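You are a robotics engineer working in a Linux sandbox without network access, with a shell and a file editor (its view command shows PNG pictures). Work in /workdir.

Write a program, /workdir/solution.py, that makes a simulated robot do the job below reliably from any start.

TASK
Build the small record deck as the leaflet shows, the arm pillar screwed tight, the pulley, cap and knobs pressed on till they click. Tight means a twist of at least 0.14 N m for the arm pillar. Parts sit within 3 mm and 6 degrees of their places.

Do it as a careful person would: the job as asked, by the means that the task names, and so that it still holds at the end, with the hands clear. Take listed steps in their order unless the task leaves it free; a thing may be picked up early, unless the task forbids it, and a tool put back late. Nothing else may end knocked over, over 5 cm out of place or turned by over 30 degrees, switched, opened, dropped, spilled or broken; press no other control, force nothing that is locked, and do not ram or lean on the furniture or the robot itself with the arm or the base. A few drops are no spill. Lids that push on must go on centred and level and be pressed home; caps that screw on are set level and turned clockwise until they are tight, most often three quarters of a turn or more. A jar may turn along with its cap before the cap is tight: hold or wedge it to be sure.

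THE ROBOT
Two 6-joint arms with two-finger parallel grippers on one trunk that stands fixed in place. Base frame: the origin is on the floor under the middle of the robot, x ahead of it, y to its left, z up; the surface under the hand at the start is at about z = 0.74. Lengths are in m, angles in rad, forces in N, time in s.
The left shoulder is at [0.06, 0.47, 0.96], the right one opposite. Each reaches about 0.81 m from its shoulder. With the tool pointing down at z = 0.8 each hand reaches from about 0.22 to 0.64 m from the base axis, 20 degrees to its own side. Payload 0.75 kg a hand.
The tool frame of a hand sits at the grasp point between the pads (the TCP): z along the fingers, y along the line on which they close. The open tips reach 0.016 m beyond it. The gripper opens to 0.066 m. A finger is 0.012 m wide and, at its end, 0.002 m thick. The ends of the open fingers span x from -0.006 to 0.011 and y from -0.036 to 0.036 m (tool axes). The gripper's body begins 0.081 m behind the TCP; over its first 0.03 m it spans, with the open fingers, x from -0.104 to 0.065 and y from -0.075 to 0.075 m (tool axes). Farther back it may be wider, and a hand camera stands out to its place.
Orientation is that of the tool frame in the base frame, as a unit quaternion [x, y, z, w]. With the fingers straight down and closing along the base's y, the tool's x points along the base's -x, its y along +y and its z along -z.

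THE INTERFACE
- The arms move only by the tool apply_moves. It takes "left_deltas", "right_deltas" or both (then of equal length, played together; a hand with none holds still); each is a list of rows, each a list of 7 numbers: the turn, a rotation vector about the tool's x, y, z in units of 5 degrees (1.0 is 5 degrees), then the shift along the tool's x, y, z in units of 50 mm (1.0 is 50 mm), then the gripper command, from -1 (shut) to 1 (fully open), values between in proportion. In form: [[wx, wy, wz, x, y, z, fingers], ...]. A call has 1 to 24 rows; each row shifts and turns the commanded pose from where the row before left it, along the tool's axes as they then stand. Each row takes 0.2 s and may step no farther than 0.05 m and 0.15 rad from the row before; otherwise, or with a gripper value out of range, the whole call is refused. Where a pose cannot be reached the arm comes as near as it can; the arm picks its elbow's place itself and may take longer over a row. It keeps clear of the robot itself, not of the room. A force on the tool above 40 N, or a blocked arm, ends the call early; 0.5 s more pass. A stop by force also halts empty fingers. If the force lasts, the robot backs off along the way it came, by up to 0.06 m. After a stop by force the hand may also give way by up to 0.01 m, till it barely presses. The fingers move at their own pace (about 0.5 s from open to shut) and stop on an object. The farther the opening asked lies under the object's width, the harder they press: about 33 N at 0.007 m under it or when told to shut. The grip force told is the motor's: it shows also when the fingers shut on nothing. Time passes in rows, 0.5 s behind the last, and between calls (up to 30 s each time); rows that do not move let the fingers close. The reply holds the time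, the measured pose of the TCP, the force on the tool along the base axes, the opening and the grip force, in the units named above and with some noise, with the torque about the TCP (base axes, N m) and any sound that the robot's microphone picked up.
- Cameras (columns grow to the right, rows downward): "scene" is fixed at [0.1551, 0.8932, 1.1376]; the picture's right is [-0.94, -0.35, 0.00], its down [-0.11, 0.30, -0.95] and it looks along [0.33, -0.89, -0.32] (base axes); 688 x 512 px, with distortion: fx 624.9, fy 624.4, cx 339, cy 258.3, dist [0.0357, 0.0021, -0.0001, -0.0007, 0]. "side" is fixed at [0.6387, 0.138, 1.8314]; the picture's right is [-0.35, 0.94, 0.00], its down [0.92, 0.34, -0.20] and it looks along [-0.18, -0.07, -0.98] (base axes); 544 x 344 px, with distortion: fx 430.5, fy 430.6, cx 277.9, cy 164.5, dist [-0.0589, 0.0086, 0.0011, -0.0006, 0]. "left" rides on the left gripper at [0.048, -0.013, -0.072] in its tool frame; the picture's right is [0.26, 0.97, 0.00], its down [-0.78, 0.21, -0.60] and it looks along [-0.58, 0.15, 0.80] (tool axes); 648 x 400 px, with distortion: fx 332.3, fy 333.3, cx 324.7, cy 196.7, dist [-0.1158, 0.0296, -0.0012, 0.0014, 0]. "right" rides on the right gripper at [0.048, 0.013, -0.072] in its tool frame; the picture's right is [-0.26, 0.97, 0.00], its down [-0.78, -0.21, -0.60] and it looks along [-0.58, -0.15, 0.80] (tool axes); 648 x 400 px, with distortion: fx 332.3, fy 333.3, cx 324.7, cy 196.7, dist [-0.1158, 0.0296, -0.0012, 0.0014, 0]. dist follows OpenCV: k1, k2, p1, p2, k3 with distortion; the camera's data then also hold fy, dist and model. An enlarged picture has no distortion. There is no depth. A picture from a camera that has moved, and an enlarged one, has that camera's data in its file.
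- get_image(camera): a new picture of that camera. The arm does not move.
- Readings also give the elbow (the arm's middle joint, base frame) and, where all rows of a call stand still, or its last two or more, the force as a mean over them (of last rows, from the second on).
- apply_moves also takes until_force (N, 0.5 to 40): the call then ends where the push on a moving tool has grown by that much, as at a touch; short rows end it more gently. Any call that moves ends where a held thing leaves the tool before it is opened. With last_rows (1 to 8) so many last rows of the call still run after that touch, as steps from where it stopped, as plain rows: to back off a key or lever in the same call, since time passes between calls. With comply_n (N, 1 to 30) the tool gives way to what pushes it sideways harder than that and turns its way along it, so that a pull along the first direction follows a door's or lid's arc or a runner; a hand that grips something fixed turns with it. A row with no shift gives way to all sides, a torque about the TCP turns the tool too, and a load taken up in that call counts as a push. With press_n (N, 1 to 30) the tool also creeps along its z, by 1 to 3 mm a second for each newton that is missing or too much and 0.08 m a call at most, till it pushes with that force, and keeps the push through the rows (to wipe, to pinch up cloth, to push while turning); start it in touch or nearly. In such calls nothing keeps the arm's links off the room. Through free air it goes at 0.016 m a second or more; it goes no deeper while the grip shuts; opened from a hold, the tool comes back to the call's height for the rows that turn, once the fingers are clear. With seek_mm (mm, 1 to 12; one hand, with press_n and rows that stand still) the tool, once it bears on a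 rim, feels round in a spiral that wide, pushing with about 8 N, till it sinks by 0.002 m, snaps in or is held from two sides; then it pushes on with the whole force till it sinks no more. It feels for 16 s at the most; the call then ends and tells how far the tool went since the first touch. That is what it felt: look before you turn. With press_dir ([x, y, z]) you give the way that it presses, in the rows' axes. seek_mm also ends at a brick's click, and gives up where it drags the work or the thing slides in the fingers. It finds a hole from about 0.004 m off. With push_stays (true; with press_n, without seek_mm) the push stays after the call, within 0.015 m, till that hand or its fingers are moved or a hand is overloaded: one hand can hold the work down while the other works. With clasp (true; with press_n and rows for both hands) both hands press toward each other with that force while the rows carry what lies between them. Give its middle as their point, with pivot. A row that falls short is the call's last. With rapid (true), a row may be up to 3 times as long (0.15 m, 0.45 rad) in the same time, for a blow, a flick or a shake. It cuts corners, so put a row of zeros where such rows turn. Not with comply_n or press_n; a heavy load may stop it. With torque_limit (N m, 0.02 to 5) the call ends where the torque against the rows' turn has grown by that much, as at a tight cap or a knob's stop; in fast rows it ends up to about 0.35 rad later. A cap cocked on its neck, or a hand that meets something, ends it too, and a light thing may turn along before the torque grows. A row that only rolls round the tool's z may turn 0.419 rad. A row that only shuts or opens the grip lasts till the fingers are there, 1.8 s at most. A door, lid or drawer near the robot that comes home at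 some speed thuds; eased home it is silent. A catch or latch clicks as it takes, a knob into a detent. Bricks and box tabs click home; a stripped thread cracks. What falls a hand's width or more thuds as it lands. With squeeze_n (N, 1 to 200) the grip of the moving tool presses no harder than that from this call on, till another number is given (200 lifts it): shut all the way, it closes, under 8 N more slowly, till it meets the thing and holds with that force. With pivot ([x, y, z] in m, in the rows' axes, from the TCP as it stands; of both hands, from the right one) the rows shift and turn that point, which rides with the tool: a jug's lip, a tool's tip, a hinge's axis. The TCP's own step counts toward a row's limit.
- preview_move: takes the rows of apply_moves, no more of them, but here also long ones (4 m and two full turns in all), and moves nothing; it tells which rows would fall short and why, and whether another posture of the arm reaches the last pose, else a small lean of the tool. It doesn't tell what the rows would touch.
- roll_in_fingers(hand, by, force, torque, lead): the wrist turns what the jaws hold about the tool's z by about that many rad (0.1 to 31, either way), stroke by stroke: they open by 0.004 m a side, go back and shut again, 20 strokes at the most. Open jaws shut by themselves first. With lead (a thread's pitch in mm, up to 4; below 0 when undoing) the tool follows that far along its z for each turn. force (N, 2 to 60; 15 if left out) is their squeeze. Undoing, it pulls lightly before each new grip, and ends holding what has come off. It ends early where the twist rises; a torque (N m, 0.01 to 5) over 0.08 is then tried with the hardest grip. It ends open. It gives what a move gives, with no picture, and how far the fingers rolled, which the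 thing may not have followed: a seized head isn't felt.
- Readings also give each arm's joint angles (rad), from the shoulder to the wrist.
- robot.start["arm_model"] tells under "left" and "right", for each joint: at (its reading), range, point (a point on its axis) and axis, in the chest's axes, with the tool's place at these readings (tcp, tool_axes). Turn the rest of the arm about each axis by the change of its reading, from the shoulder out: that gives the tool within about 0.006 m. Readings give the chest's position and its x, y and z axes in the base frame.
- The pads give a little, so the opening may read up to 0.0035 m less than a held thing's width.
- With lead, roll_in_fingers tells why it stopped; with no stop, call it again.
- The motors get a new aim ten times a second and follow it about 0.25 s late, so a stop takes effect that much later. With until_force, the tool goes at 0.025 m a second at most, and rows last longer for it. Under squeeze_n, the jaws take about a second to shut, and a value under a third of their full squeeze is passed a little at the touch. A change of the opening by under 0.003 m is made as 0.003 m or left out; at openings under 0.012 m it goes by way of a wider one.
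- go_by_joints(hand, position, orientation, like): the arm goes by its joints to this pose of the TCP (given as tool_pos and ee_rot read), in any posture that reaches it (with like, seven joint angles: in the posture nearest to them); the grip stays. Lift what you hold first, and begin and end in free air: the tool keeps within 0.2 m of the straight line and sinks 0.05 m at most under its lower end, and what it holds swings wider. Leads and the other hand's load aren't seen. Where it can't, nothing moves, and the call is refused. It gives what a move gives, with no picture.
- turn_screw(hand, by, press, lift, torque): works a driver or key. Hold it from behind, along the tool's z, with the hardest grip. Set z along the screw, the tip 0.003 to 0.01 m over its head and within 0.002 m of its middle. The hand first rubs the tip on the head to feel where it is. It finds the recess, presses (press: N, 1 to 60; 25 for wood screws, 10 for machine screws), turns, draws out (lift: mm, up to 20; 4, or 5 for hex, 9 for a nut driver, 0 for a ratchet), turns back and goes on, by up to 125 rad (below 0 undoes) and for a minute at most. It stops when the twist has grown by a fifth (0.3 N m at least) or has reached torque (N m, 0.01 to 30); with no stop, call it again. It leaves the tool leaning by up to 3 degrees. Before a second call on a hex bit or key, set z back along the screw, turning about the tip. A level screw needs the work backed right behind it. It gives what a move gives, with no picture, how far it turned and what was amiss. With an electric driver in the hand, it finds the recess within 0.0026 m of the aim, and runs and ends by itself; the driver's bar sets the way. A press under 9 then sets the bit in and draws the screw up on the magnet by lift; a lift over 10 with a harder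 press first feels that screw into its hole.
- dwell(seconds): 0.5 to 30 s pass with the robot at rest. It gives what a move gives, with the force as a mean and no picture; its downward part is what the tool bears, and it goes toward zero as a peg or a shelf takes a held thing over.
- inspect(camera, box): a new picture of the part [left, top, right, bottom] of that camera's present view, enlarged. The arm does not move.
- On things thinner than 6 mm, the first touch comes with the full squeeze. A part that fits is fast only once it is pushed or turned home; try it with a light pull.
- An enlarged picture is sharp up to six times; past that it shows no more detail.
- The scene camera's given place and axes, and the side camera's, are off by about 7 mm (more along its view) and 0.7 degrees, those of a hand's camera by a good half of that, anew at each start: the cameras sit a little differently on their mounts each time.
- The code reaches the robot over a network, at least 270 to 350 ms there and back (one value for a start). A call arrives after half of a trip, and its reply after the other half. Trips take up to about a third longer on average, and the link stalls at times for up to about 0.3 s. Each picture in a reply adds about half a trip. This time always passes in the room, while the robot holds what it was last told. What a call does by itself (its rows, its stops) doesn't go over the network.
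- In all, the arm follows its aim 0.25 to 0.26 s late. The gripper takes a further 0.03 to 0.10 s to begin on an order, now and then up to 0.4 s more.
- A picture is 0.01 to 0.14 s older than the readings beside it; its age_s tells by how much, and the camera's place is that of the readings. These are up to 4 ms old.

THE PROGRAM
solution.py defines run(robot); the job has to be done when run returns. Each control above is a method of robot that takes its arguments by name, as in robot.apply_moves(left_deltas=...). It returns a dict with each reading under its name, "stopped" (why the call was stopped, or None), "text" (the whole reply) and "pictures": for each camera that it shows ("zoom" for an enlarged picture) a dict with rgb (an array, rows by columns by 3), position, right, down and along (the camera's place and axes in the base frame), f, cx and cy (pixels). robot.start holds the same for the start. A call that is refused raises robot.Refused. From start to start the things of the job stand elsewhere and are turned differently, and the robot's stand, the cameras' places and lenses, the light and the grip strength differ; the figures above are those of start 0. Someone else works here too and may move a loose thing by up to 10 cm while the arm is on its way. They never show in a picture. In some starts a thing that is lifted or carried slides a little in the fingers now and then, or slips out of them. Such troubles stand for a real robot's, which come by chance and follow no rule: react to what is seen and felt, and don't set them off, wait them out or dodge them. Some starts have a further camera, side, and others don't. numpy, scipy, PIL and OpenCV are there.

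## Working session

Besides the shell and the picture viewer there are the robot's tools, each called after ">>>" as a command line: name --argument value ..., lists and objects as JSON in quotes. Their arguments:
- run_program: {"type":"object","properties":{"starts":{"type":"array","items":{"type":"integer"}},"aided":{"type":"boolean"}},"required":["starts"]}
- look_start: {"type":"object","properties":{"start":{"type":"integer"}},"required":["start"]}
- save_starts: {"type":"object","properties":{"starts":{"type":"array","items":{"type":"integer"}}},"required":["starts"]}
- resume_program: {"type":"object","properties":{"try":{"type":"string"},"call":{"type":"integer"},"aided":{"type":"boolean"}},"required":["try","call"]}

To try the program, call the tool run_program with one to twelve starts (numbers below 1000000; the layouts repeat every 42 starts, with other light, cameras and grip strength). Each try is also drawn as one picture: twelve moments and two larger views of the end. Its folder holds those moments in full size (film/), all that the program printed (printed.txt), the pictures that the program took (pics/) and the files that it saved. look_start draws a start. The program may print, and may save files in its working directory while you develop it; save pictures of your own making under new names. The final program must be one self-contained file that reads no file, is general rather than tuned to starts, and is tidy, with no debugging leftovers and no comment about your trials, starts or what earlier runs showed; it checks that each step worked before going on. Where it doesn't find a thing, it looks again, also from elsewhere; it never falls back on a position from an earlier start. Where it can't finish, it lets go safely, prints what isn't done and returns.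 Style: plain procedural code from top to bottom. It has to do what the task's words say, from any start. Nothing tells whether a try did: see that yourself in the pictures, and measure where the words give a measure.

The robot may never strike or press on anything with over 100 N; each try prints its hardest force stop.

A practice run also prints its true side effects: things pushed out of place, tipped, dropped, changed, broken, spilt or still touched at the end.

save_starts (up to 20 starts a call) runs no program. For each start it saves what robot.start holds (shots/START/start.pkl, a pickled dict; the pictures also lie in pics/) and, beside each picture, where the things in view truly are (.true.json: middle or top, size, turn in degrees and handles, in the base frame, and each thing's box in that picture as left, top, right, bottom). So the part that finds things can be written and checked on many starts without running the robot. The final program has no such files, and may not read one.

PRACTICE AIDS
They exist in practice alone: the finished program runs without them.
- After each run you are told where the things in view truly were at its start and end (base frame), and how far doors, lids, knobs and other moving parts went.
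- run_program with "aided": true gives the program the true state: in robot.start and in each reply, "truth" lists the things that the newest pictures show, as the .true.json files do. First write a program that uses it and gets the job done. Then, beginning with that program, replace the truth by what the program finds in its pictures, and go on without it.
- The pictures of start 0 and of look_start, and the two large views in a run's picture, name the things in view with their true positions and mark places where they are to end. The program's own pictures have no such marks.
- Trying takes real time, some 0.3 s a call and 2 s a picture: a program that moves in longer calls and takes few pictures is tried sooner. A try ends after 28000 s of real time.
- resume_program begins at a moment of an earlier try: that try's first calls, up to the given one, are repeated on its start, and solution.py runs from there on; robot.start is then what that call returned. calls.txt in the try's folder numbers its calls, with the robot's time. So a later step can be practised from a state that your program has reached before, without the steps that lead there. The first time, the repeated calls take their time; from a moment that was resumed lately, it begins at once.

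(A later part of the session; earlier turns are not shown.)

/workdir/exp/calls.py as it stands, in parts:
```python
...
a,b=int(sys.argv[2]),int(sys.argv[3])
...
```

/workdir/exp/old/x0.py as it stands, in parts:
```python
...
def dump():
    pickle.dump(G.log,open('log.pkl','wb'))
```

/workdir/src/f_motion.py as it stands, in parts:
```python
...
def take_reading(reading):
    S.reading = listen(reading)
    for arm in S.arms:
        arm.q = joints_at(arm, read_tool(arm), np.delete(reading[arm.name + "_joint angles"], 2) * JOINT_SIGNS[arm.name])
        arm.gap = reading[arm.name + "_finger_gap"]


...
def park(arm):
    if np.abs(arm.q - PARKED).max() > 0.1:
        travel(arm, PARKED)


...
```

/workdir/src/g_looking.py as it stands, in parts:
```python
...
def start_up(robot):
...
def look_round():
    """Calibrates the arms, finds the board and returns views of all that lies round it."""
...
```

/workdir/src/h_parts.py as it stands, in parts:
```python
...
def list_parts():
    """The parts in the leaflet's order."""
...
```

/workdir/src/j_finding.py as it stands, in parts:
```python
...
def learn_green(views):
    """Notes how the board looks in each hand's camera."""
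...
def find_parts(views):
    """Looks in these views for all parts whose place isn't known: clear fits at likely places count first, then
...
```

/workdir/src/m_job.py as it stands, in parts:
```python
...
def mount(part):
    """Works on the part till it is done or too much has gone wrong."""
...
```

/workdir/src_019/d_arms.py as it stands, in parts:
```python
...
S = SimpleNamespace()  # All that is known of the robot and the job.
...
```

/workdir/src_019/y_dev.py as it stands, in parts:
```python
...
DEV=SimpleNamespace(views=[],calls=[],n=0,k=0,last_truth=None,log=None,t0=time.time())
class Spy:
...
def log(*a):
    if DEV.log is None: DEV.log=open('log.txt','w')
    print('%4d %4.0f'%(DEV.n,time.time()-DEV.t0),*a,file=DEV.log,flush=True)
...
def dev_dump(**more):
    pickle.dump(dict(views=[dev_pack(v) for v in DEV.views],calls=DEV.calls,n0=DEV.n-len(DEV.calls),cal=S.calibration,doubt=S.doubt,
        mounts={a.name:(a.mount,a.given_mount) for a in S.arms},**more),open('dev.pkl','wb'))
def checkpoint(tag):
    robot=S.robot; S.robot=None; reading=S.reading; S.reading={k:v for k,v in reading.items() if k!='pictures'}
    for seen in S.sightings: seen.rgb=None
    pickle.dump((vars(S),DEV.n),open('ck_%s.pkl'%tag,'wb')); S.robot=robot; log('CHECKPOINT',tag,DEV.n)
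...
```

```bash
cd /workdir && cat src/k_handling.py
```

```text
# ---------------------------------------------------------------- measuring a part from near

END_FOR_END = frame(R=rot(EZ * np.pi))


def box_round(part, pose, margin):
    return (carry(pose, part.shape.corners)[:, None] + margin * np.r_[np.eye(3), -np.eye(3)]).reshape(-1, 3)


def spread_of(part, pose, shift, turn):
    """The covariance of a twist of the part's pose, from the spreads of its core along and about the axes."""
    return np.linalg.inv(about(pose, part.core.centre, stiffness(shift, turn)))


def nearest_free_arm(place):
    return min(S.arms, key=lambda arm: norm(place - arm.shoulder) + (arm.held is not None))


def cartridge_evidence(part, pose, view):
    """Red (above 0) or no red where only this way round of the headshell would show its cartridge, in square mm."""
    cartridge, eye = part.shape.solids[1:], carry(inv(pose), view.pose[:3, 3])
    points = skin(SimpleNamespace(solids=cartridge), 0.5 * MM)
    points = points[~hidden(part.shape.solids, points, eye) & shown(view, carry(pose, points)) & ~hidden(
        cartridge, carry(END_FOR_END, 1.5 * points - 0.5 * eye), carry(END_FOR_END, eye), -0.4 * MM)]
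    if not len(points):
        return 0.0
    pixels, depth = project(view, carry(pose, points))
    cell = 0.7 * MM * view.f / depth.mean()
    tints = np.log((sample(view.levels[0], np.unique(np.round(pixels / cell), axis=0) * cell) + 6) / (view.arm.green + 6))
    return 0.5 * np.clip((tints[:, 0] - tints[:, 1] - 0.33) / 0.2, -1, 1).sum()


def settle_direction(part, arm, views):
    """The headshell's ends look alike but for the cartridge under one of them, so it is also seen from low down."""
    place, ground = carry(part.pose, part.middle), ground_map(bodies())
    side_on = wrap(2 * (heading(part.pose[:3, 0]) - heading(place - arm.shoulder))) / 2
    evidence = 0.0
    for turn in (side_on, side_on - 0.7 * np.sign(side_on), -side_on):
        T = viewpoint(arm, ground, place, 0.15, turn, 0.95)
        views += [] if T is None else [look_from(arm, T, box_round(part, part.pose, 0.008))]
        while views:
            view = facing(views.pop(), bodies([part])[2:])
            pose = fit_near(part.shape, part.pose, view, spread_of(part, part.pose, 1.5 * MM, 0.02)).pose
            evidence += cartridge_evidence(part, pose, view) - cartridge_evidence(part, pose @ END_FOR_END, view)
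            note('direction', part, None, [view], evidence)
        if abs(evidence) > 12:
            break
    part.pose = part.pose @ END_FOR_END if evidence < 0 else part.pose


def examine(part):
    """Looks at a loose part from near and from two sides and fits it afresh; returns the merit of that fit."""
    place, ground, views = carry(part.pose, part.middle), ground_map(bodies()), []
    arm = nearest_free_arm(place)
    for turn in (-0.7, 0.7):
        T = viewpoint(arm, ground, place, 0.14 + part.radius, turn + S.random.uniform(-0.25, 0.25), 0.55)
        views += [] if T is None else [look_from(arm, T, box_round(part, part.pose, 0.015))]
    fit = search_part(part, views, [carry(part.pose, part.core.centre) - EZ * 0.012], 10 * MM)
    note('examine', part, fit, views)
    if fit is None or fit.merit < FAIR_MERIT:
        return 0.0
    part.pose = fit.pose
    if part.name == "headshell":
        settle_direction(part, arm, views)
    return fit.merit


def measure(part, expected, view, spread):
    """The part's fit in this view, near the expected pose."""
    fit = fit_near(part.shape, expected, view, spread)
    fit.merit = judge(part, fit.pose, [view])
    note('measure', part, fit, [view], expected)
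    return fit


def measure_grasp(arm, view, spans):
    """Fits the held part between the fingers, which keep it centred and square but let it slide and turn."""
    part, expected, turned = arm.held, view.tool @ arm.grasp, np.kron(np.eye(2), view.tool[:3, :3])
    spread = turned @ np.diag(np.r_[np.array([2, 0.4, 2]) * MM, np.array([1.2, 5, 1.2]) * DEG] ** 2) @ turned.T
    if part.name == "arm":
        spread[3:, 3:] += np.outer(expected[:3, 2], expected[:3, 2]) * (7 * DEG) ** 2
    spread = np.linalg.inv(about(expected, carry(inv(arm.grasp), PAD_POINTS[1]), np.linalg.inv(spread)))
    bare = SimpleNamespace(**{**vars(view), "blockers": view.blockers[:1]})
    fits = [(measure(part, expected, bare, spread * span ** 2), span) for span in spans]
    fit = max(fits, key=lambda pair: pair[0].score - 0.02 * pair[1])[0]
    if fit.merit > FAIR_MERIT:
        arm.grasp = inv(view.tool) @ fit.pose
    return fit.merit > FAIR_MERIT


def holding(arm):
    return abs(arm.gap + 1.5 * MM - arm.width) < 5 * MM


def check_grasp(arm):
    """Makes sure that the part is still in the hand, and finds how it sits there."""
    if not holding(arm):
        raise Setback("it is not between the fingers")
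    if not measure_grasp(arm, shot(arm, box_round(arm.held, true_tool(arm) @ arm.grasp, 6 * MM)), (1, 3)):
        raise Setback("it is not seen between the fingers")


# ---------------------------------------------------------------- picking up and putting down

def backed(T, distance):
    return shifted(T, -distance * T[:3, 2])


def grip(part, move):
    """Takes hold of the part as planned, after a last look from just before it."""
    arm, planned = move.arm, pose_of(part)
    arm.opening = min(FULL_GAP, move.width + move.room)
    go(arm, backed(move.tool, BACK_OFF))
    view = facing(shot(arm, box_round(part, planned, 8 * MM)), bodies([part])[2:])
    fit = measure(part, planned, view, spread_of(part, planned, np.array([2.5, 2.5, 1.2]) * MM, 0.03))
    if fit.merit < FAIR_MERIT:
        raise Setback("it is no longer where it was")
    tool = fit.pose @ inv(planned) @ move.tool
    must(glide(arm, backed(tool, 0.017)))
    close_in(arm, tool, PAD_POINTS[1], tool[:3, 2], 0.013, 0.2 * move.room)
    must(glide(arm, backed(tool, 0.002), stride=0.008))
    close_in(arm, tool, PAD_POINTS[1], tool[:3, 2], -0.3 * MM, 1.2 * MM, 2 * MM)
    middle = carry(inv(true_tool(arm)) @ fit.pose @ inv(move.part_in_hand), PAD_POINTS[1])
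    set_fingers(arm, 0)
    arm.held, arm.width = part, move.width
    arm.grasp = shifted(move.part_in_hand, (middle - PAD_POINTS[1]) * (1, 0, 1))
    note('closed', part, None, [], np.r_[arm.gap, middle - PAD_POINTS[1]] * 1000)
    if not holding(arm):
        raise Setback("the fingers have missed it")


def pick_up(part, move):
    """Lifts a loose part, or draws a mounted one off its seat."""
    arm, way_out = move.arm, -run_in(part) if part.mounted else EZ * 0.025
    grip(part, move)
    goal = shifted(true_tool(arm), way_out)
    for share in (0.6, 0):
        must(glide(arm, shifted(goal, -share * way_out), stride=0.006, free=False))
        if miss_of(arm, goal, np.zeros(3), unit(way_out))[1] > share * norm(way_out) + 7 * MM and force_on(arm) @ unit(way_out) < -9:
            let_go(arm)
            raise Setback("it does not come away")
    part.pose, part.mounted, part.fastened = None, False, False
    check_grasp(arm)


def let_go(arm):
    """Eases off, opens the fingers and draws them back."""
    lean(arm, np.zeros(3), np.zeros(3))
    tool = true_tool(arm)
    set_fingers(arm, arm.width + FINGER_ROOM)
    arm.held = None
    distances = [d for d in np.linspace(0, BACK_OFF, 8) if d == 0 or within_reach(arm, backed(tool, d), -0.05)]
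    glide(arm, backed(tool, distances[-1]), stride=0.008, free=False)


def put_down(arm, tool):
    part, pose = arm.held, tool @ arm.grasp
    go(arm, shifted(tool, EZ * 0.025))
    check_grasp(arm)
    tool = pose @ inv(arm.grasp)
    must(glide(arm, shifted(tool, EZ * 0.003), stride=0.008))
    for _ in range(3):
        short = miss_of(arm, tool, np.zeros(3), -EZ)[1]
        if short < -1.5 * MM or force_on(arm)[2] > 5.5:
            break
        must(nudge(arm, np.zeros(3), -EZ * (short + 2 * MM), -EZ, free=False))
    part.pose = shifted(true_tool(arm) @ arm.grasp, -EZ * miss_of(arm, tool, np.zeros(3), -EZ)[1])
    note('down', part, None, [], np.r_[(true_tool(arm)[:3, 3] - tool[:3, 3]) * 1000, force_on(arm)])
    let_go(arm)


def put_aside(arm):
    """Lowers the held part onto a free spot by feel, however it sits in the fingers."""
    part, ground, now = arm.held, ground_map(bodies()), true_tool(arm)
    points = np.r_[carry(arm.grasp, part.skin), hand_points(arm.gap)[0]]
    options = []
    for spot in free_spots(part, ground):
        turns = [(0, rot(EZ * turn) @ now[:3, :3]) for turn in np.arange(0, 2 * np.pi, 15 * DEG)]
        turns += [(1.5, tool_turned(heading(spot - arm.shoulder), tilt)) for tilt in GRASP_TILTS[:9]]
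        tools = np.array([frame(spot + EZ * (0.012 - (points @ R[2]).min()), R) for _, R in turns])
        costs = tool_costs(arm, tools, arm.gap + FINGER_ROOM, ground, -EZ * 0.01) + [cost for cost, _ in turns]
        options.append((costs.min(), tools[costs.argmin()], spot))
    _, tool, spot = min(options, key=lambda option: option[0])
    go(arm, tool)
    for _ in range(12):
        if force_on(arm)[2] > 6 or carry(true_tool(arm), FINGER_SKIN)[:, 2].min() < spot[2] + 2 * MM:
            break
        must(nudge(arm, np.zeros(3), -EZ * 3.5 * MM, -EZ, free=False))
    part.last_seen = spot
    let_go(arm)


# ---------------------------------------------------------------- mounting

def mounted_things():
    return [(part.shape, pose_of(part)) for part in S.parts if part.mounted]


def find_plinth():
    """Sights the plinth from two sides: where it was, else farther round, else wherever the scene camera shows it."""
    before = S.calibration.copy(), S.doubt.copy()
    for shift, turn, anew in ((0.002, 0.01, None), (0.012, 0.05, None), (0.012, 0.04, 0), (0.012, 0.04, np.pi)):
        S.calibration, S.doubt = before[0].copy(), before[1].copy()
        if anew is not None:
            for arm in S.arms:
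                park(arm)
            coarse = search_plinth(make_view(S.robot.get_image(camera="scene")["pictures"]["scene"]), 0.012).pose
            old = S.calibration[PLINTH_STATE]
            S.calibration[PLINTH_STATE] = *coarse[:2, 3], old[2], old[3] + wrap(2 * (heading(coarse[:3, 0]) - old[3])) / 2 + anew
        loosen_plinth(shift, turn)
        arm = nearest_free_arm(plinth_pose()[:3, 3])
        poses = [viewpoint(arm, ground_map(bodies()), plinth_pose()[:3, 3], 0.27, side, 0.5) for side in (-0.7, 0.7)]
        if all(sight_plinth(look_from(arm, T), mounted_things(), 0.5) for T in poses if T is not None):
            S.plinth_sure = True
            return
    S.calibration, S.doubt = before
    loosen_plinth(0, 0)
    raise Setback("the plinth cannot be found")


def measure_base(part, view):
    """Where the part's base stands as seen from the hand, in the frame in which the hand's pose is reckoned."""
    if len(visible_edges(SHAPES["plinth"], plinth_pose(), facing(view, mounted_things()), 4)[0]) > 70:
        if not sight_plinth(view, mounted_things()) and not S.plinth_sure:
            raise Setback("the plinth is not where it was")
    pose = base_pose(part)
    if part.base:
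        base = part_named(part.base)
        fit = measure(base, pose, facing(view, bodies([base])[2:]),
                      spread_of(base, pose, np.array([0.6, 0.6, 0.4]) * MM, np.array([0.4, 0.4, 1.8]) * DEG))
        if fit.merit < FAIR_MERIT and part.level:
            raise Setback("the %s is not where it was" % base.label)
        pose = fit.pose if fit.merit > FAIR_MERIT else pose
    return true_tool(view.arm, view.q) @ inv(view.tool) @ pose


def nearest_seat(part, base, pose):
    """Among the poses that count as seated on this base, the one turned most like the given pose."""
    seats = base @ part.seat @ part.symmetries
    seat = seats[(seats[:, :3, :3] * pose[:3, :3]).sum((1, 2)).argmax()]
    return seat @ frame(R=rot(EZ * rotvec(seat[:3, :3].T @ pose[:3, :3]) * part.round))


def line_up(arm, tool):
    """Brings the held part to just before its seat; returns the tool's pose at the seat, the way in and the point
    of the part that goes first, in the tool's frame."""
    part = arm.held
    go(arm, shifted(tool, EZ * 0.01 - run_in(part)))
    check_grasp(arm)
    for last in (False, True):
        view = shot(arm)
        base = measure_base(part, view)
        if last and not measure_grasp(arm, view, (0.4, 2)):
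            check_grasp(arm)
        tool, way = nearest_seat(part, base, true_tool(arm) @ arm.grasp) @ inv(arm.grasp), base[:3, :3] @ part.way
        if not last or norm(twist_between(true_tool(arm), tool)[3:]) > 2 * DEG:
            must(glide(arm, shifted(tool, EZ * 0.002 * part.level - run_in(part)), stride=0.006))
    mouths = np.array([part.mouth, 2 * part.middle - part.mouth][:1 + part.two_faced])
    return tool, way, carry(arm.grasp, mouths[(carry(tool @ arm.grasp, mouths) @ way).argmax()])


def slide_in(arm, tool, way, mouth):
    """Slides the part toward its seat in short steps; returns how far short of it it has come to rest."""
    depth = arm.held.depth
    close_in(arm, tool, mouth, way, depth + 1.5 * MM, 0.7 * MM)
    aim, short = depth + 1 * MM, miss_of(arm, tool, mouth, way)[1]
    while aim > -3 * MM and short - aim < (3.5 if arm.held.level and short > depth - 4 * MM else 5) * MM:
        aim = max(min(aim, short) - (3.5 if short > depth - 4 * MM else 6) * MM, -3 * MM)
        across = miss_of(arm, tool, mouth, way)[0]
        must(nudge(arm, mouth, across * (0.8 if short > depth - 2 * MM else 0.3) + way * (short - aim), way, free=False))
        across, short = miss_of(arm, tool, mouth, way)
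        note('slide', arm.held, None, [], np.r_[np.r_[aim, short, across] * 1000, force_on(arm)])
    return short


def feel_in(arm, tool, way, mouth):
    """Feels round for the hole; returns how far short of its seat the part is then."""
    depth = arm.held.depth
    if not arm.held.level:
        send_rows(arm, np.zeros((4, 6)), press_n=9, seek_mm=4, press_dir=[float(v) for v in way @ true_tool(arm)[:3, :3]])
        across, short = miss_of(arm, tool, mouth, way)
        note('seek', arm.held, None, [], (np.r_[short, across] * 1000, force_on(arm), S.reading["stopped"]))
        return short if norm(across) < 6 * MM else depth
    # A steady level push would shove the plinth along, so the places round the reckoned one are tried one by one.
    for angle in np.array([0, 180, 60, 240, 120, 300]) * DEG:
        must(lean(arm, np.zeros(3), mouth))
        must(nudge(arm, mouth, -way * 3 * MM, way, free=False))
        short = slide_in(arm, shifted(tool, rot(way * angle) @ EZ * 1.5 * MM), way, mouth)
        if short < depth - 4 * MM:
            break
    return short


def install(arm, tool):
    part = arm.held
    tool, way, mouth = line_up(arm, tool)
    S.plinth_sure = False
    short = slide_in(arm, tool, way, mouth)
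    if short > part.depth - 4 * MM:
        short = feel_in(arm, tool, way, mouth)
    loosen_plinth(*((1 * MM, 0.4 * DEG) if part.level else (0.5 * MM, 0.15 * DEG)))
    if short > part.depth - 4 * MM:
        glide(arm, shifted(true_tool(arm), -way * 0.012), free=False)
        raise Setback("it did not go on")
    for force in (7, 10) if part.level else (7, 12):
        if short > (2.5 if part.fastening else 1.2) * MM and part.fastening != "screw":
            must(lean(arm, way * force, mouth))
            across, short = miss_of(arm, tool, mouth, way)
            note('lean', part, None, [], np.r_[np.r_[short, across] * 1000, force_on(arm)])
    part.pose = inv(plinth_pose()) @ nearest_seat(part, base_pose(part), true_tool(arm) @ arm.grasp)
    part.mounted = True
    let_go(arm)


def seat_error(part):
    """Looks at a mounted part: how far it is short of its seat, how far to the side of it, and how much turned."""
    arm, fits = nearest_free_arm(pose_of(part)[:3, 3]), []
    for span, side, slope in ((1, 0, 0.9), (3, 0.9, 0.75), (3, -0.9, 0.75)):
        T = viewpoint(arm, ground_map(bodies()), carry(pose_of(part), part.middle), 0.13 + part.radius,
                      side + S.random.uniform(-0.5, 0.5), slope)
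        if T is None or (fits and fits[-1].merit > GOOD_MERIT):
            continue
        base = measure_base(part, look_from(arm, T))
        seat, way = nearest_seat(part, base, pose_of(part)), base[:3, :3] @ part.way
        view = facing(shot(arm, box_round(part, seat, 8 * MM)), bodies([part])[2:])
        spread = spread_of(part, seat, 0.6 * MM * span, np.array([1.5, 1.5, 3]) * DEG * span)
        spread[:3, :3] += np.outer(way, way) * (4 * MM) ** 2
        fits.append(measure(part, seat, view, spread))
        fits[-1].on_base = inv(base) @ fits[-1].pose
    fit = max(fits, key=lambda fit: fit.merit, default=None)
    if fit is None or fit.merit < FAIR_MERIT:
        part.last_seen, part.pose, part.mounted = pose_of(part)[:3, 3], None, False
        raise Setback("it is not on its seat")
    part.pose = inv(plinth_pose()) @ base_pose(part) @ fit.on_base
    seat = nearest_seat(part, np.eye(4), fit.on_base)
    miss = carry(seat, part.core.centre) - carry(fit.on_base, part.core.centre)
    note('seated', part, None, [], fit.on_base[:3, 3] * 1000)
    return miss @ part.way, norm(np.cross(miss, part.way)), norm(twist_between(fit.on_base, seat)[3:])
```

```bash
cd /workdir && cat src/l_fastening.py src/m_job.py src/y_dev.py exp/run_a.py mk lg sq
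```

```text
# ---------------------------------------------------------------- pressing and screwing

PRESSING_FORCES = (10, 15, 19, 23, 27, 27)
THREAD_PITCH = 1.25 * MM
TIGHT_TWIST = 0.17  # N m above that of free turning: the twist asked for, and a margin for the noise of the reading.


def plan_press(part):
    """The arm and the tool pose for pressing on the middle of the part's top, and the point of the tips that does it."""
    top, ground = carry(pose_of(part), part.middle) + EZ * part.middle[2], ground_map(bodies([part]))
    ways, options = [(turn, tilt) for tilt in GRASP_TILTS[:10] for turn in np.arange(-0.9, 1, 0.3)], []
    for arm in S.arms:
        turns = [tool_turned(heading(top - arm.shoulder) + turn, tilt) for turn, tilt in ways]
        tips = [FINGER_TIP - EX * np.clip(30 * R[2, 0], -5, 5) * MM for R in turns]
        tools = np.array([frame(top - R @ tip, R) for R, tip in zip(turns, tips)])
        costs = tool_costs(arm, moved(tools, -EZ * 2 * MM), 0, ground, -EZ * 0.02) + [abs(turn) * tilt for turn, tilt in ways]
        options.append((costs.min(), arm, tools[costs.argmin()], tips[costs.argmin()]))
    cost, arm, tool, tip = min(options, key=lambda option: option[0])
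    if not np.isfinite(cost):
        raise Setback("it cannot be reached for pressing")
    return arm, tool, tip


def touch_top(arm, tool, tip):
    """Sets the shut finger tips lightly on the middle of the part's top."""
    go(arm, shifted(tool, EZ * 0.015))
    must(glide(arm, shifted(tool, EZ * 0.006), stride=0.008))
    close_in(arm, tool, tip, -EZ, 1 * MM, 0.8 * MM, 2.5 * MM)
    stalls = 0
    for _ in range(6):
        across, short = miss_of(arm, tool, tip, -EZ)
        must(nudge(arm, tip, 0.6 * across * (short > -0.5 * MM) - EZ * (max(short, 0) + 1.5 * MM), -EZ, free=False))
        stalls += short < 1 * MM and short - miss_of(arm, tool, tip, -EZ)[1] < 0.4 * MM
        note('touch', None, None, [], np.r_[force_on(arm), (carry(true_tool(arm), tip) - carry(tool, tip)) * 1000])
        if stalls > 1 or (short < 1 * MM and force_on(arm)[2] > 3.5):
            return


def rock_home(arm, tip):
    """Presses ever harder till there is a click. A part only clicks while it stands straight, and a slanted hand
    cocks it, so the tips rock it to and fro."""
    start, clicks = carry(true_tool(arm), tip), S.clicks
    outward, aside, way = unit((start - arm.shoulder) * (1, 1, 0)), np.zeros(3), 1
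    for force in PRESSING_FORCES:
        for _ in range(5):
            pressed = lean(arm, aside - EZ * force, tip)
            drift = (carry(true_tool(arm), tip) - start) * (1, 1, 0)
            note('press', None, None, [], np.r_[force, aside @ outward, force_on(arm), np.r_[drift @ outward, np.cross(outward, drift)[2], carry(true_tool(arm), tip)[2] - start[2]] * 1000, [t['tilt'] for t in true_of('pulley')]])
            if not pressed or S.clicks > clicks or norm(drift) > 4.5 * MM or norm(force_on(arm)) > 36:
                return
            aside = aside - 1000 * (drift - outward * (drift @ outward))
            if drift @ outward * way > 0.9 * MM:
                aside, way = aside - outward * way * 7, -way
                break
            aside = aside + outward * way * 3.5


def press_home(part):
    """Presses on the part's top with the shut finger tips; true if it has clicked."""
    arm, tool, tip = plan_press(part)
    arm.opening, clicks = 0, S.clicks
    touch_top(arm, tool, tip)
    rock_home(arm, tip)
    lean(arm, np.zeros(3), tip)
    glide(arm, shifted(true_tool(arm), EZ * 0.015), free=False)
    loosen_plinth(0.7 * MM, 0.25 * DEG)
    S.plinth_sure = False
    return S.clicks > clicks


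def plan_stroke(part):
    """The grasp that lets a hand turn the mounted part farthest clockwise in one stroke."""
    pose, ground, count = pose_of(part), ground_map(bodies([part])), len(part.symmetries)
    pose = frame(pose[:3, 3])
    tools, best = pose @ part.symmetries[::-1] @ part.grasps.poses[:, None], None
    for arm in S.arms:
        costs = tool_costs(arm, tools.reshape(-1, 4, 4), part.grasps.widths[0] + FINGER_ROOM, ground, -EZ * 0.005)
        fine, joints = costs.reshape(-1, count) < 0.45, joints_for(arm, tools)
        linked = fine & np.roll(fine, -1, 1) & (np.abs(np.roll(joints, -1, 1) - joints).max(2) < 0.45)
        runs = np.cumprod([np.roll(linked, -n, 1) for n in range(count // 2)], axis=0).sum(0)
        worth = runs * (1.2 - tools[:, :, 2, 2] - 3 * part.grasps.costs[:, None])
        grasp, first = np.unravel_index(worth.argmax(), worth.shape)
        if runs[grasp, first] > 1 and (best is None or worth.max() > best.worth):
            best = SimpleNamespace(arm=arm, tool=tools[grasp, first], width=part.grasps.widths[0], room=FINGER_ROOM,
                                   part_in_hand=inv(tools[grasp, first]) @ pose, worth=worth.max(),
                                   angle=runs[grasp, first] * 2 * np.pi / count)
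    return best


def turned_about(T, point, angle):
    return frame(point, rot(EZ * angle)) @ frame(-point) @ T


def is_tight(twists):
    """Whether the last readings of the twist lie well enough above those of the free turning before them."""
    rises = np.array(twists) - np.median(twists[:-2] + [0.04] * 3)
    return rises[-1] > TIGHT_TWIST + 0.05 or (len(rises) > 1 and rises[-2:].mean() > TIGHT_TWIST)


def screw_tight(part, short):
    """Turns the part clockwise, stroke by stroke, till the twist says that it is tight; false if it never does."""
    move = plan_stroke(part)
    if move is None:
        raise Setback("there is no room to turn it")
    note('stroke', part, None, [], (move.arm.name, move.angle / DEG, angle_between(move.tool[:3, 2], -EZ) / DEG))
    grip(part, move)
    arm, twists, S.plinth_sure = move.arm, [], False
    first = true_tool(arm)
    angles = np.linspace(0, move.angle, 3 * int(np.ceil(move.angle / 0.8)) + 1)
    poses = [turned_about(first, (first @ arm.grasp)[:3, 3], -angle) for angle in angles]
    forth, back = (np.array([reading_for(arm, shifted(T, EZ * rise)) for T in poses]) for rise in (-1.5 * MM, 1.5 * MM))
    for stroke in range(int(2 * np.pi * (max(short, 0) / THREAD_PITCH + 1.5) / move.angle) + 1):
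        if stroke:
            set_fingers(arm, move.width + FINGER_ROOM)
            must(follow(arm, back[::-1]))
            set_fingers(arm, 0)
        if not holding(arm):
            raise Setback("the fingers have missed it")
        for piece_of_turn in forth[1:].reshape(-1, 3, 6):
            must(follow(arm, piece_of_turn, free=False))
            twists.append(S.reading[arm.name + "_moment"][2])
            if is_tight(twists):
                break
        note('turn', part, None, [], (twists[-len(forth) // 3 + 1:], [(t['centre'], t['yaw']) for t in true_of('pillar')]))
        if is_tight(twists):
            break
    let_go(arm)
    loosen_plinth(1 * MM, 0.4 * DEG)
    return is_tight(twists)


# ---------------------------------------------------------------- the job

TRIES = 10


def locate(part):
    """Makes sure where a loose part lies; if it has gone, looks round its last place and then everywhere."""
    doubtful = []
    for radius, margin in ((0, 0), (0.13, 0.06), (0.25, 0.06), (np.inf, 0.06), (np.inf, 0.2)):
        if radius == np.inf:
            for other in S.parts:
                other.pose = other.pose if other.mounted else None
        if radius == np.inf or (radius and part.last_seen is not None):
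            points = table_points(margin)
            if radius < np.inf:
                points = points[np.linalg.norm((points - part.last_seen)[:, :2], axis=1) < radius]
            find_parts(survey(points))
        if part.pose is not None:
            place = carry(part.pose, part.core.centre)
            part.last_seen = place if part.last_seen is None or not radius else part.last_seen
            merit = examine(part)
            if merit > GOOD_MERIT:
                part.last_seen, part.not_at = place, []
                return
            doubtful += [(merit, part.pose)] if merit else []
            part.pose, part.not_at = None, part.not_at + [place] * (radius > 0)
    part.not_at = []
    if not doubtful:
        raise Setback("it cannot be found")
    part.pose = max(doubtful, key=lambda pair: pair[0])[1]


def fetch(part):
    move = plan_pick(part)
    if move is None:
        raise Setback("no hand can bring it to its place")
    note('plan', part, None, [], (move.arm.name, round(angle_between(move.tool[:3, 2], -EZ) / DEG), round(move.own_cost, 2), round(move.cost, 2)))
    part.places, part.clicks, part.move = move.places, S.clicks, move
    pick_up(part, move)


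def finish(part):
    """Looks how a mounted part sits, and fastens it, takes it off again or counts it as done."""
    short, aside, turned = seat_error(part)
    note('error', part, None, [], np.array([short * 1000, aside * 1000, turned / DEG]))
    part.fastened |= part.fastening == "click" and S.clicks > part.clicks and short < 1 * MM
    loose = part.fastening and not part.fastened
    if loose and aside < 2.5 * MM and turned < 9 * DEG and short < part.depth - 3 * MM and part.efforts < 5:
        part.efforts += 1
        part.fastened = press_home(part) if part.fastening == "click" else screw_tight(part, short)
    elif abs(short) < 1.8 * MM and aside < 2 * MM and turned < 4.5 * DEG:
        part.pose, part.done = inv(plinth_pose()) @ nearest_seat(part, base_pose(part), pose_of(part)), True
    elif part.doubts < 1 or part.fastened:
        part.doubts, part.fastened = part.doubts + 1, False
    else:
        part.doubts = 0
        fetch(part)
        raise Setback("it did not sit right")


def advance(part):
    """Takes the next step toward having the part in its place."""
    holder = next((arm for arm in S.arms if arm.held is part), None)
    if holder:
        goal = plan_place(holder, part.places) if holder.mishaps < 3 else None
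        if goal is None:
            put_aside(holder)
        else:
            (install if goal[1] else put_down)(holder, goal[0])
        holder.mishaps = 0
    elif part.mounted:
        finish(part)
    else:
        locate(part)
        fetch(part)


def recover(part):
    """After a setback: lets go of what isn't carried, and makes sure of the plinth if it may have been moved."""
    if part.move:
        part.mishaps[S.arms.index(part.move.arm), part.move.grasp] += 0.1
    for arm in S.arms:
        if arm.held and (arm.held.pose is not None or not holding(arm)):
            part.last_seen = true_tool(arm)[:3, 3]
            let_go(arm)
        arm.mishaps = arm.mishaps + 1 if arm.held else 0
    if not S.plinth_sure or part.mounted or any(arm.held for arm in S.arms):
        find_plinth()


def mount(part):
    """Works on the part till it is done or too much has gone wrong."""
    setbacks = 0
    for _ in range(6 * TRIES):
        try:
            if setbacks > part.setbacks:
                part.setbacks = setbacks
                recover(part)
            advance(part)
        except (Setback, S.robot.Refused) as reason:
            print("%s: %s" % (part.label, reason))
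            note('SETBACK', part, None, [], reason)
            setbacks += 1
        if part.done or setbacks > TRIES:
            break


# ================================================================ development hooks
import pickle, time, traceback, os
np.set_printoptions(precision=2,suppress=True,linewidth=220)
U6=np.r_[[1000]*3,[57.3]*3]
DEV=SimpleNamespace(views=[],calls=[],n=0,k=0,last_truth=None,log=None,t0=time.time())
class Spy:
    def __init__(s,r): s.r=r; s.start=r.start; s.Refused=r.Refused
    def __getattr__(s,name):
        def call(**k):
            DEV.n+=1; r=getattr(s.r,name)(**k)
            DEV.calls.append((name,k,{a:b for a,b in r.items() if a!='pictures'}))
            if r.get('truth'): DEV.last_truth=r['truth']
            extra=[l for l in r.get('text','').split('\n') if l and not l.startswith(('left','right','t:','chest'))]
            if name not in('get_image','inspect') and (r.get('stopped') or any(w in r['text'] for w in('heard','reach'))): log('  !',name,r.get('stopped'),' | '.join(extra)[:300])
            return r
        return call
def log(*a):
    if DEV.log is None: DEV.log=open('log.txt','w')
    print('%4d %4.0f'%(DEV.n,time.time()-DEV.t0),*a,file=DEV.log,flush=True)
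def dev_draw(view,items,scale=1):
    img=np.ascontiguousarray(view.rgb[:,:,::-1])
    for k,(shape,T) in enumerate(items):
        e,px,n,d=visible_edges(shape,T,view,7)
        for p in px: cv2.circle(img,(int(p[0]*16),int(p[1]*16)),14,[(0,255,0),(255,0,255),(0,255,255),(255,255,0)][k%4],-1,cv2.LINE_AA,4)
    return img
def dev_pack(v):
    d={k:x for k,x in vars(v).items() if k not in('levels','cache','arm','blockers','carried','rgb')}
    d['png']=cv2.imencode('.png',v.rgb)[1]; d['arm']=v.arm.name; d['gap']=v.arm.gap
    return d
def note(what,part,fit,views,more=None):
    DEV.k+=1; s=''
    if fit is not None:
        s='merit %.2f edge %.2f n %d'%(getattr(fit,'merit',0),fit.score,fit.count)
        if what=='measure' or what=='plinth': s+=' moved %s'%(twist_between(more,fit.pose)*U6); more=None
        else: s+=' at %s axis %s'%(carry(fit.pose,part.middle)*1000,fit.pose[:3,2])
    name=part.name if part else 'plinth'
    for i,v in enumerate(views):
        os.makedirs('n',exist_ok=True)
        cv2.imwrite('n/%03d_%s_%s%d.jpg'%(DEV.k,what,name,i),dev_draw(v,[(SHAPES[name],fit.pose)] if fit else []))
    if views: pickle.dump(dict(views=[dict(dev_pack(v),blockers=v.blockers) for v in views],pose=fit and fit.pose,name=name,green=views[0].arm.__dict__.get('green')),open('n/%03d.pkl'%DEV.k,'wb'))
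    log('#%d'%DEV.k,what,name,s,'' if more is None else more)
def dev_dump(**more):
    pickle.dump(dict(views=[dev_pack(v) for v in DEV.views],calls=DEV.calls,n0=DEV.n-len(DEV.calls),cal=S.calibration,doubt=S.doubt,
        mounts={a.name:(a.mount,a.given_mount) for a in S.arms},**more),open('dev.pkl','wb'))
def checkpoint(tag):
    robot=S.robot; S.robot=None; reading=S.reading; S.reading={k:v for k,v in reading.items() if k!='pictures'}
    for seen in S.sightings: seen.rgb=None
    pickle.dump((vars(S),DEV.n),open('ck_%s.pkl'%tag,'wb')); S.robot=robot; log('CHECKPOINT',tag,DEV.n)
def restore(robot,path):
    d,DEV.n=pickle.load(open(path,'rb')); vars(S).update(d); S.robot=robot
    old=S.parts; S.parts=list_parts()
    for a,b in zip(old,S.parts):
        b.pose,b.mounted=a.pose,a.mounted
        for arm in S.arms:
            if arm.held is a: arm.held=b
    if 'left_tool_pos' in robot.start: take_reading(robot.start)
def true_of(label):
    return [t for t in (DEV.last_truth or []) if label.split()[-1] in t['name']]
def run(robot):
    robot=Spy(robot); start_up(robot)
    try:
        DEV.views+=look_round(); log('survey',len(DEV.views))
        learn_green(DEV.views); S.parts=list_parts(); find_parts(DEV.views)
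        log(*['%s %.2f'%(p.name,p.fit.merit) for p in S.parts]); dev_dump(board=S.board)
        for n,part in enumerate(S.parts):
            take_reading(robot.dwell(seconds=0.5)); checkpoint('%d%s'%(n,part.name))
            if not mount(part):
                print("FAILED",part.label)
                if any(a.held for a in S.arms): break
    except Exception: log(traceback.format_exc()); print('CRASH')
    dev_dump(board=S.board)
#!/bin/bash
# mk [extra.py]: builds solution.py from the sources; with an argument adds the dev hooks and that file
cd /workdir
if [ -n "$1" ]; then cat src/[a-w]_*.py src/y_dev.py "$@" > solution.py; else cat src/[a-w]_*.py > solution.py; fi
python3 -m pyflakes solution.py 2>/dev/null | head; python3 -c "import ast;ast.parse(open('solution.py').read())"; wc -l solution.py
#!/bin/bash
# lg RUN FROM_TAG TO_TAG [extra-exclude-regex]
awk "/CHECKPOINT $2/{f=1} /CHECKPOINT $3/{if(f&&n++)exit} f{n++;print}" /workdir/runs/$1/log.txt | egrep -v "${4:-zzzz}" | sed -E 's/ +/ /g; s/np.float64//g; s/merit 0.00 //; s/plinth plinth/plinth/; s/^ ?([0-9]+) [0-9]+ /\1 /; s/\[ /[/g; s/ \]/]/g' | cut -c1-${W:-150}
#!/bin/bash
sed -E 's/ +/ /g; s/\[ /[/g; s/ \]/]/g; s/np.float64//g; s/^ ?([0-9]+) [0-9]+ /\1 /; s/merit 0.00 //; s/plinth plinth/plinth/' | cut -c1-${W:-170}
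```

```bash
cd /workdir && cat > exp/run_a.py <<'EOF'
def run(robot):
    robot=Spy(robot); start_up(robot)
    try:
        DEV.views+=look_round(); log('survey',len(DEV.views))
        learn_green(DEV.views); S.parts=list_parts(); find_parts(DEV.views)
        log(*['%s %.2f'%(p.name,p.fit.merit) for p in S.parts if p.pose is not None]); dev_dump(board=S.board); DEV.views=[]
        for n,part in enumerate(S.parts):
            take_reading(robot.dwell(seconds=0.5)); checkpoint('%d%s'%(n,part.name))
            mount(part)
            if not part.done:
                print("FAILED",part.label)
                break
        for arm in S.arms: park(arm)
    except Exception: log(traceback.format_exc()); print('CRASH')
    pickle.dump(DEV.calls,open('calls.pkl','wb'))
EOF
python3 - <<'EOF'
import re
s=open('/workdir/src/y_dev.py').read()
s=s.replace("""        b.pose,b.mounted=a.pose,a.mounted
""","""        for key in ('pose','mounted','fastened','done','last_seen','clicks'):
            if hasattr(a,key): setattr(b,key,getattr(a,key))
""")
open('/workdir/src/y_dev.py','w').write(s)
EOF
cat exp/calls.py; ./mk exp/run_a.py
```

```text
import pickle,sys,numpy as np
np.set_printoptions(precision=1,suppress=True,linewidth=200)
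d=pickle.load(open('/workdir/runs/%s/dev.pkl'%sys.argv[1],'rb')); n0=d.get('n0',0)
a,b=int(sys.argv[2]),int(sys.argv[3])
for i,(name,k,r) in enumerate(d['calls'],n0+1):
    if not a<=i<=b: continue
    side='left' if 'left_deltas' in k or k.get('hand')=='left' else 'right'
    rows=np.array(k.get(side+'_deltas',np.zeros((0,7)))); opts={x:y for x,y in k.items() if 'deltas' not in x}
    if side+'_tool_pos' not in r: print(i,name); continue
    extra=[l for l in r['text'].split('\n') if l and not l.startswith(('left','right','t:','chest'))]
    print(i,name[:5],side[0],'t%.1f'%r['t'],len(rows),rows[:,3:6].sum(0)*50,'pos',np.array(r[side+'_tool_pos'])*1000,'F',np.array(r[side+'_ft_force']),'Mz',r[side+'_moment'][2],'gap %.1f'%(r[side+'_finger_gap']*1000),r[side+'_grip_force'],{x:(np.round(y,2) if isinstance(y,list) else y) for x,y in opts.items()} or '',r['stopped'] or '',' | '.join(extra)[:250])
2304 solution.py
```

>>> run_program --starts '[2,4,8,17,0]' --aided true

```text
start 2: the program ran to its end; ended at 1526 s after 783 calls; force stops 0; side effects: none; picture: runs/022_start2/film.png
truly, at the start (base frame, m): deck plinth middle [0.394, -0.169, 0.776], turned -89.0 degrees; idler wheel middle [0.298, 0.26, 0.753], turned -125.0 degrees; platter spindle middle [0.416, 0.086, 0.785], turned 61.0 degrees; deck platter middle [0.449, 0.242, 0.767], turned -102.0 degrees; record weight middle [0.581, -0.352, 0.758], turned -27.0 degrees; arm rest middle [0.38, -0.475, 0.776], turned -90.0 degrees; tone arm middle [0.463, -0.335, 0.77], turned -90.0 degrees; counterweight middle [0.5, -0.478, 0.762], turned 101.0 degrees; headshell middle [0.441, -0.375, 0.76], turned -21.0 degrees; motor pulley middle [0.294, 0.024, 0.757], turned -70.0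 degrees; arm pillar middle [0.431, -0.48, 0.763], turned 81.0 degrees; pivot cap middle [0.481, -0.404, 0.757], turned 40.0 degrees; deck knob middle [0.596, -0.455, 0.752], turned 70.0 degrees; deck knob middle [0.324, -0.465, 0.758], turned -76.0 degrees; record deck parts board middle [0.425, -0.14, 0.756], turned -90.0 degrees; record deck leaflet middle [0.764, -0.088, 0.873], turned -88.0 degrees
truly, at the end (base frame, m): deck plinth middle [0.395, -0.169, 0.776], turned -89.0 degrees; idler wheel middle [0.443, -0.102, 0.795], turned 88.0 degrees; platter spindle middle [0.402, -0.144, 0.799], turned 178.0 degrees; deck platter middle [0.402, -0.143, 0.807], turned -81.0 degrees; record weight middle [0.402, -0.143, 0.832], turned 54.0 degrees; arm rest middle [0.376, -0.274, 0.798], turned -89.0 degrees; tone arm middle [0.414, -0.273, 0.818], turned -90.0 degrees; counterweight middle [0.476, -0.273, 0.818], turned 91.0 degrees; headshell middle [0.335, -0.274, 0.814], turned -89.0 degrees; motor pulley middle [0.416, -0.093, 0.795], turned -76.0 degrees; arm pillar middle [0.451, -0.273, 0.811], turned 71.0 degrees; pivot cap middle [0.451, -0.273, 0.833], turned 62.0 degrees; deck knob middle [0.319, -0.053, 0.796], turned 32.0 degrees; deck knob middle [0.316, -0.225, 0.797], turned -33.0 degrees
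headshell: it did not sit right

start 4: the program ran to its end; ended at 1794 s after 934 calls; force stops 0; side effects: none; picture: runs/022_start4/film.png
truly, at the start (base frame, m): deck plinth middle [0.518, -0.048, 0.776], turned -91.0 degrees; idler wheel middle [0.406, 0.253, 0.756], turned 3.0 degrees; platter spindle middle [0.404, 0.323, 0.785], turned -160.0 degrees; deck platter middle [0.595, 0.273, 0.767], turned 16.0 degrees; record weight middle [0.663, -0.377, 0.758], turned -119.0 degrees; arm rest middle [0.48, -0.383, 0.776], turned -91.0 degrees; tone arm middle [0.565, -0.243, 0.77], turned -91.0 degrees; counterweight middle [0.374, -0.355, 0.762], turned 90.0 degrees; headshell middle [0.41, -0.256, 0.76], turned -122.0 degrees; motor pulley middle [0.38, 0.159, 0.757], turned 51.0 degrees; arm pillar middle [0.545, -0.383, 0.774], turned -91.0 degrees; pivot cap middle [0.455, -0.343, 0.757], turned 135.0 degrees; deck knob middle [0.431, -0.212, 0.758], turned -173.0 degrees; deck knob middle [0.685, -0.316, 0.758], turned 166.0 degrees; record deck parts board middle [0.528, -0.048, 0.756], turned -91.0 degrees
truly, at the end (base frame, m): deck plinth middle [0.516, -0.049, 0.776], turned -92.0 degrees; idler wheel middle [0.567, 0.015, 0.795], turned 51.0 degrees; deck platter middle [0.525, -0.024, 0.807], turned -52.0 degrees; record weight middle [0.525, -0.024, 0.832], turned -80.0 degrees; arm rest middle [0.492, -0.153, 0.798], turned -92.0 degrees; tone arm middle [0.53, -0.154, 0.818], turned -93.0 degrees; counterweight middle [0.592, -0.157, 0.818], turned -93.0 degrees; headshell middle [0.452, -0.151, 0.814], turned -91.0 degrees; motor pulley middle [0.541, 0.026, 0.795], turned -24.0 degrees; arm pillar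 middle [0.567, -0.156, 0.811], turned -81.0 degrees; pivot cap middle [0.567, -0.156, 0.834], turned 143.0 degrees; deck knob middle [0.434, -0.102, 0.796], turned 155.0 degrees; deck knob middle [0.445, 0.071, 0.796], turned -150.0 degrees
headshell: it is no longer where it was
headshell: it did not go on
counterweight: the plinth is not where it was
counterweight: it did not sit right
counterweight: it did not go on

start 8: the program ran to its end; ended at 1359 s after 683 calls; force stops 0; side effects: none; picture: runs/022_start8/film.png
truly, at the start (base frame, m): deck plinth middle [0.455, -0.085, 0.776], turned -90.0 degrees; idler wheel middle [0.306, 0.137, 0.756], turned -93.0 degrees; platter spindle middle [0.425, 0.304, 0.785], turned -178.0 degrees; deck platter middle [0.545, 0.22, 0.767], turned -176.0 degrees; record weight middle [0.511, -0.389, 0.758], turned -72.0 degrees; arm rest middle [0.42, -0.42, 0.776], turned -90.0 degrees; tone arm middle [0.503, -0.28, 0.77], turned -90.0 degrees; counterweight middle [0.618, -0.389, 0.762], turned 101.0 degrees; headshell middle [0.529, -0.316, 0.76], turned 88.0 degrees; motor pulley middle [0.587, 0.097, 0.757], turned -88.0 degrees; arm pillar middle [0.323, -0.421, 0.763], turned -47.0 degrees; pivot cap middle [0.353, -0.328, 0.757], turned 5.0 degrees; deck knob middle [0.328, -0.045, 0.758], turned 117.0 degrees; deck knob middle [0.318, -0.374, 0.758], turned -169.0 degrees; record deck parts board middle [0.465, -0.085, 0.756], turned -90.0 degrees
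truly, at the end (base frame, m): deck plinth middle [0.455, -0.085, 0.776], turned -90.0 degrees; idler wheel middle [0.505, -0.019, 0.795], turned -143.0 degrees; platter spindle middle [0.463, -0.06, 0.799], turned -157.0 degrees; deck platter middle [0.464, -0.06, 0.807], turned -176.0 degrees; record weight middle [0.464, -0.06, 0.832], turned -32.0 degrees; arm rest middle [0.435, -0.19, 0.798], turned -91.0 degrees; tone arm middle [0.473, -0.19, 0.818], turned -91.0 degrees; counterweight middle [0.535, -0.191, 0.818], turned 89.0 degrees; headshell middle [0.394, -0.188, 0.814], turned -91.0 degrees; motor pulley middle [0.478, -0.01, 0.795], turned -107.0 degrees; arm pillar middle [0.51, -0.19, 0.811], turned -60.0 degrees; pivot cap middle [0.51, -0.19, 0.835], turned 19.0 degrees; deck knob middle [0.375, -0.141, 0.796], turned 156.0 degrees; deck knob middle [0.381, 0.032, 0.796], turned -40.0 degrees

start 17: the program ran to its end; ended at 3878 s after 1671 calls; force stops 0; side effects: none; picture: runs/022_start17/film.png
truly, at the start (base frame, m): deck plinth middle [0.465, 0.01, 0.776], turned -90.0 degrees; idler wheel middle [0.356, 0.235, 0.756], turned 169.0 degrees; platter spindle middle [0.357, 0.408, 0.775], turned 135.0 degrees; deck platter middle [0.505, 0.337, 0.767], turned 98.0 degrees; record weight middle [0.614, -0.267, 0.758], turned -31.0 degrees; arm rest middle [0.43, -0.325, 0.776], turned -90.0 degrees; tone arm middle [0.513, -0.185, 0.77], turned -90.0 degrees; counterweight middle [0.513, -0.32, 0.762], turned 40.0 degrees; headshell middle [0.316, -0.325, 0.76], turned -161.0 degrees; motor pulley middle [0.32, 0.016, 0.757], turned 56.0 degrees; arm pillar middle [0.397, -0.268, 0.763], turned 64.0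 degrees; pivot cap middle [0.456, -0.242, 0.757], turned 64.0 degrees; deck knob middle [0.318, -0.144, 0.758], turned 17.0 degrees; deck knob middle [0.316, -0.281, 0.758], turned -47.0 degrees; record deck parts board middle [0.475, 0.01, 0.756], turned -90.0 degrees
truly, at the end (base frame, m): deck plinth middle [0.463, 0.01, 0.776], turned -91.0 degrees; idler wheel middle [0.513, 0.074, 0.795], turned -142.0 degrees; platter spindle middle [0.472, 0.035, 0.799], turned 36.0 degrees; deck platter middle [0.472, 0.034, 0.807], turned 67.0 degrees; record weight middle [0.472, 0.035, 0.832], turned -22.0 degrees; arm rest middle [0.441, -0.095, 0.798], turned 89.0 degrees; tone arm middle [0.479, -0.096, 0.818], turned -90.0 degrees; counterweight middle [0.541, -0.096, 0.818], turned 90.0 degrees; headshell middle [0.401, -0.095, 0.814], turned -89.0 degrees; motor pulley middle [0.486, 0.085, 0.795], turned 60.0 degrees; arm pillar middle [0.516, -0.096, 0.811], turned 71.0 degrees; pivot cap middle [0.516, -0.096, 0.833], turned 75.0 degrees; deck knob middle [0.39, 0.128, 0.796], turned -11.0 degrees; deck knob middle [0.382, -0.045, 0.796], turned -36.0 degrees
arm rest: it is not seen between the fingers
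arm rest: it is not seen between the fingers
arm rest: it is not seen between the fingers
arm pillar: the arm was stopped
arm pillar: it cannot be found
arm pillar: it cannot be found
arm pillar: it cannot be found
arm pillar: it is no longer where it was
arm pillar: the arm was stopped

start 0: the program ran to its end; ended at 1701 s after 840 calls; force stops 0; side effects: none; picture: runs/022_start0/film.png
truly, at the start (base frame, m): deck plinth middle [0.487, -0.008, 0.776], turned -160.0 degrees; idler wheel middle [0.307, 0.376, 0.754], turned -104.0 degrees; platter spindle middle [0.359, 0.247, 0.785], turned 160.0 degrees; deck platter middle [0.522, 0.313, 0.767], turned 60.0 degrees; record weight middle [0.622, -0.233, 0.758], turned 126.0 degrees; arm rest middle [0.434, -0.321, 0.776], turned -89.0 degrees; tone arm middle [0.515, -0.18, 0.77], turned -89.0 degrees; counterweight middle [0.407, -0.214, 0.762], turned -156.0 degrees; headshell middle [0.602, -0.306, 0.76], turned -69.0 degrees; motor pulley middle [0.361, 0.178, 0.757], turned 28.0 degrees; arm pillar middle [0.509, -0.295, 0.763], turned -171.0 degrees; pivot cap middle [0.557, -0.268, 0.757], turned 42.0 degrees; deck knob middle [0.346, -0.359, 0.758], turned -60.0 degrees; deck knob middle [0.326, -0.315, 0.758], turned 117.0 degrees; record deck parts board middle [0.475, 0.015, 0.756], turned -89.0 degrees
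truly, at the end (base frame, m): deck plinth middle [0.488, -0.009, 0.776], turned -160.0 degrees; idler wheel middle [0.566, -0.033, 0.795], turned -9.0 degrees; platter spindle middle [0.514, -0.008, 0.799], turned 95.0 degrees; deck platter middle [0.515, -0.008, 0.807], turned -13.0 degrees; record weight middle [0.515, -0.008, 0.832], turned 152.0 degrees; arm rest middle [0.382, -0.025, 0.798], turned 20.0 degrees; tone arm middle [0.395, -0.061, 0.818], turned -160.0 degrees; counterweight middle [0.416, -0.119, 0.818], turned -160.0 degrees; headshell middle [0.367, 0.012, 0.814], turned -159.0 degrees; motor pulley middle [0.566, -0.004, 0.795], turned -61.0 degrees; arm pillar middle [0.407, -0.096, 0.811], turned 157.0 degrees; pivot cap middle [0.407, -0.096, 0.833], turned 71.0 degrees; deck knob middle [0.573, 0.101, 0.796], turned -84.0 degrees; deck knob middle [0.408, 0.048, 0.796], turned 54.0 degrees
platter: it does not come away
arm rest: the plinth is not where it was
tone arm: it did not sit right
```

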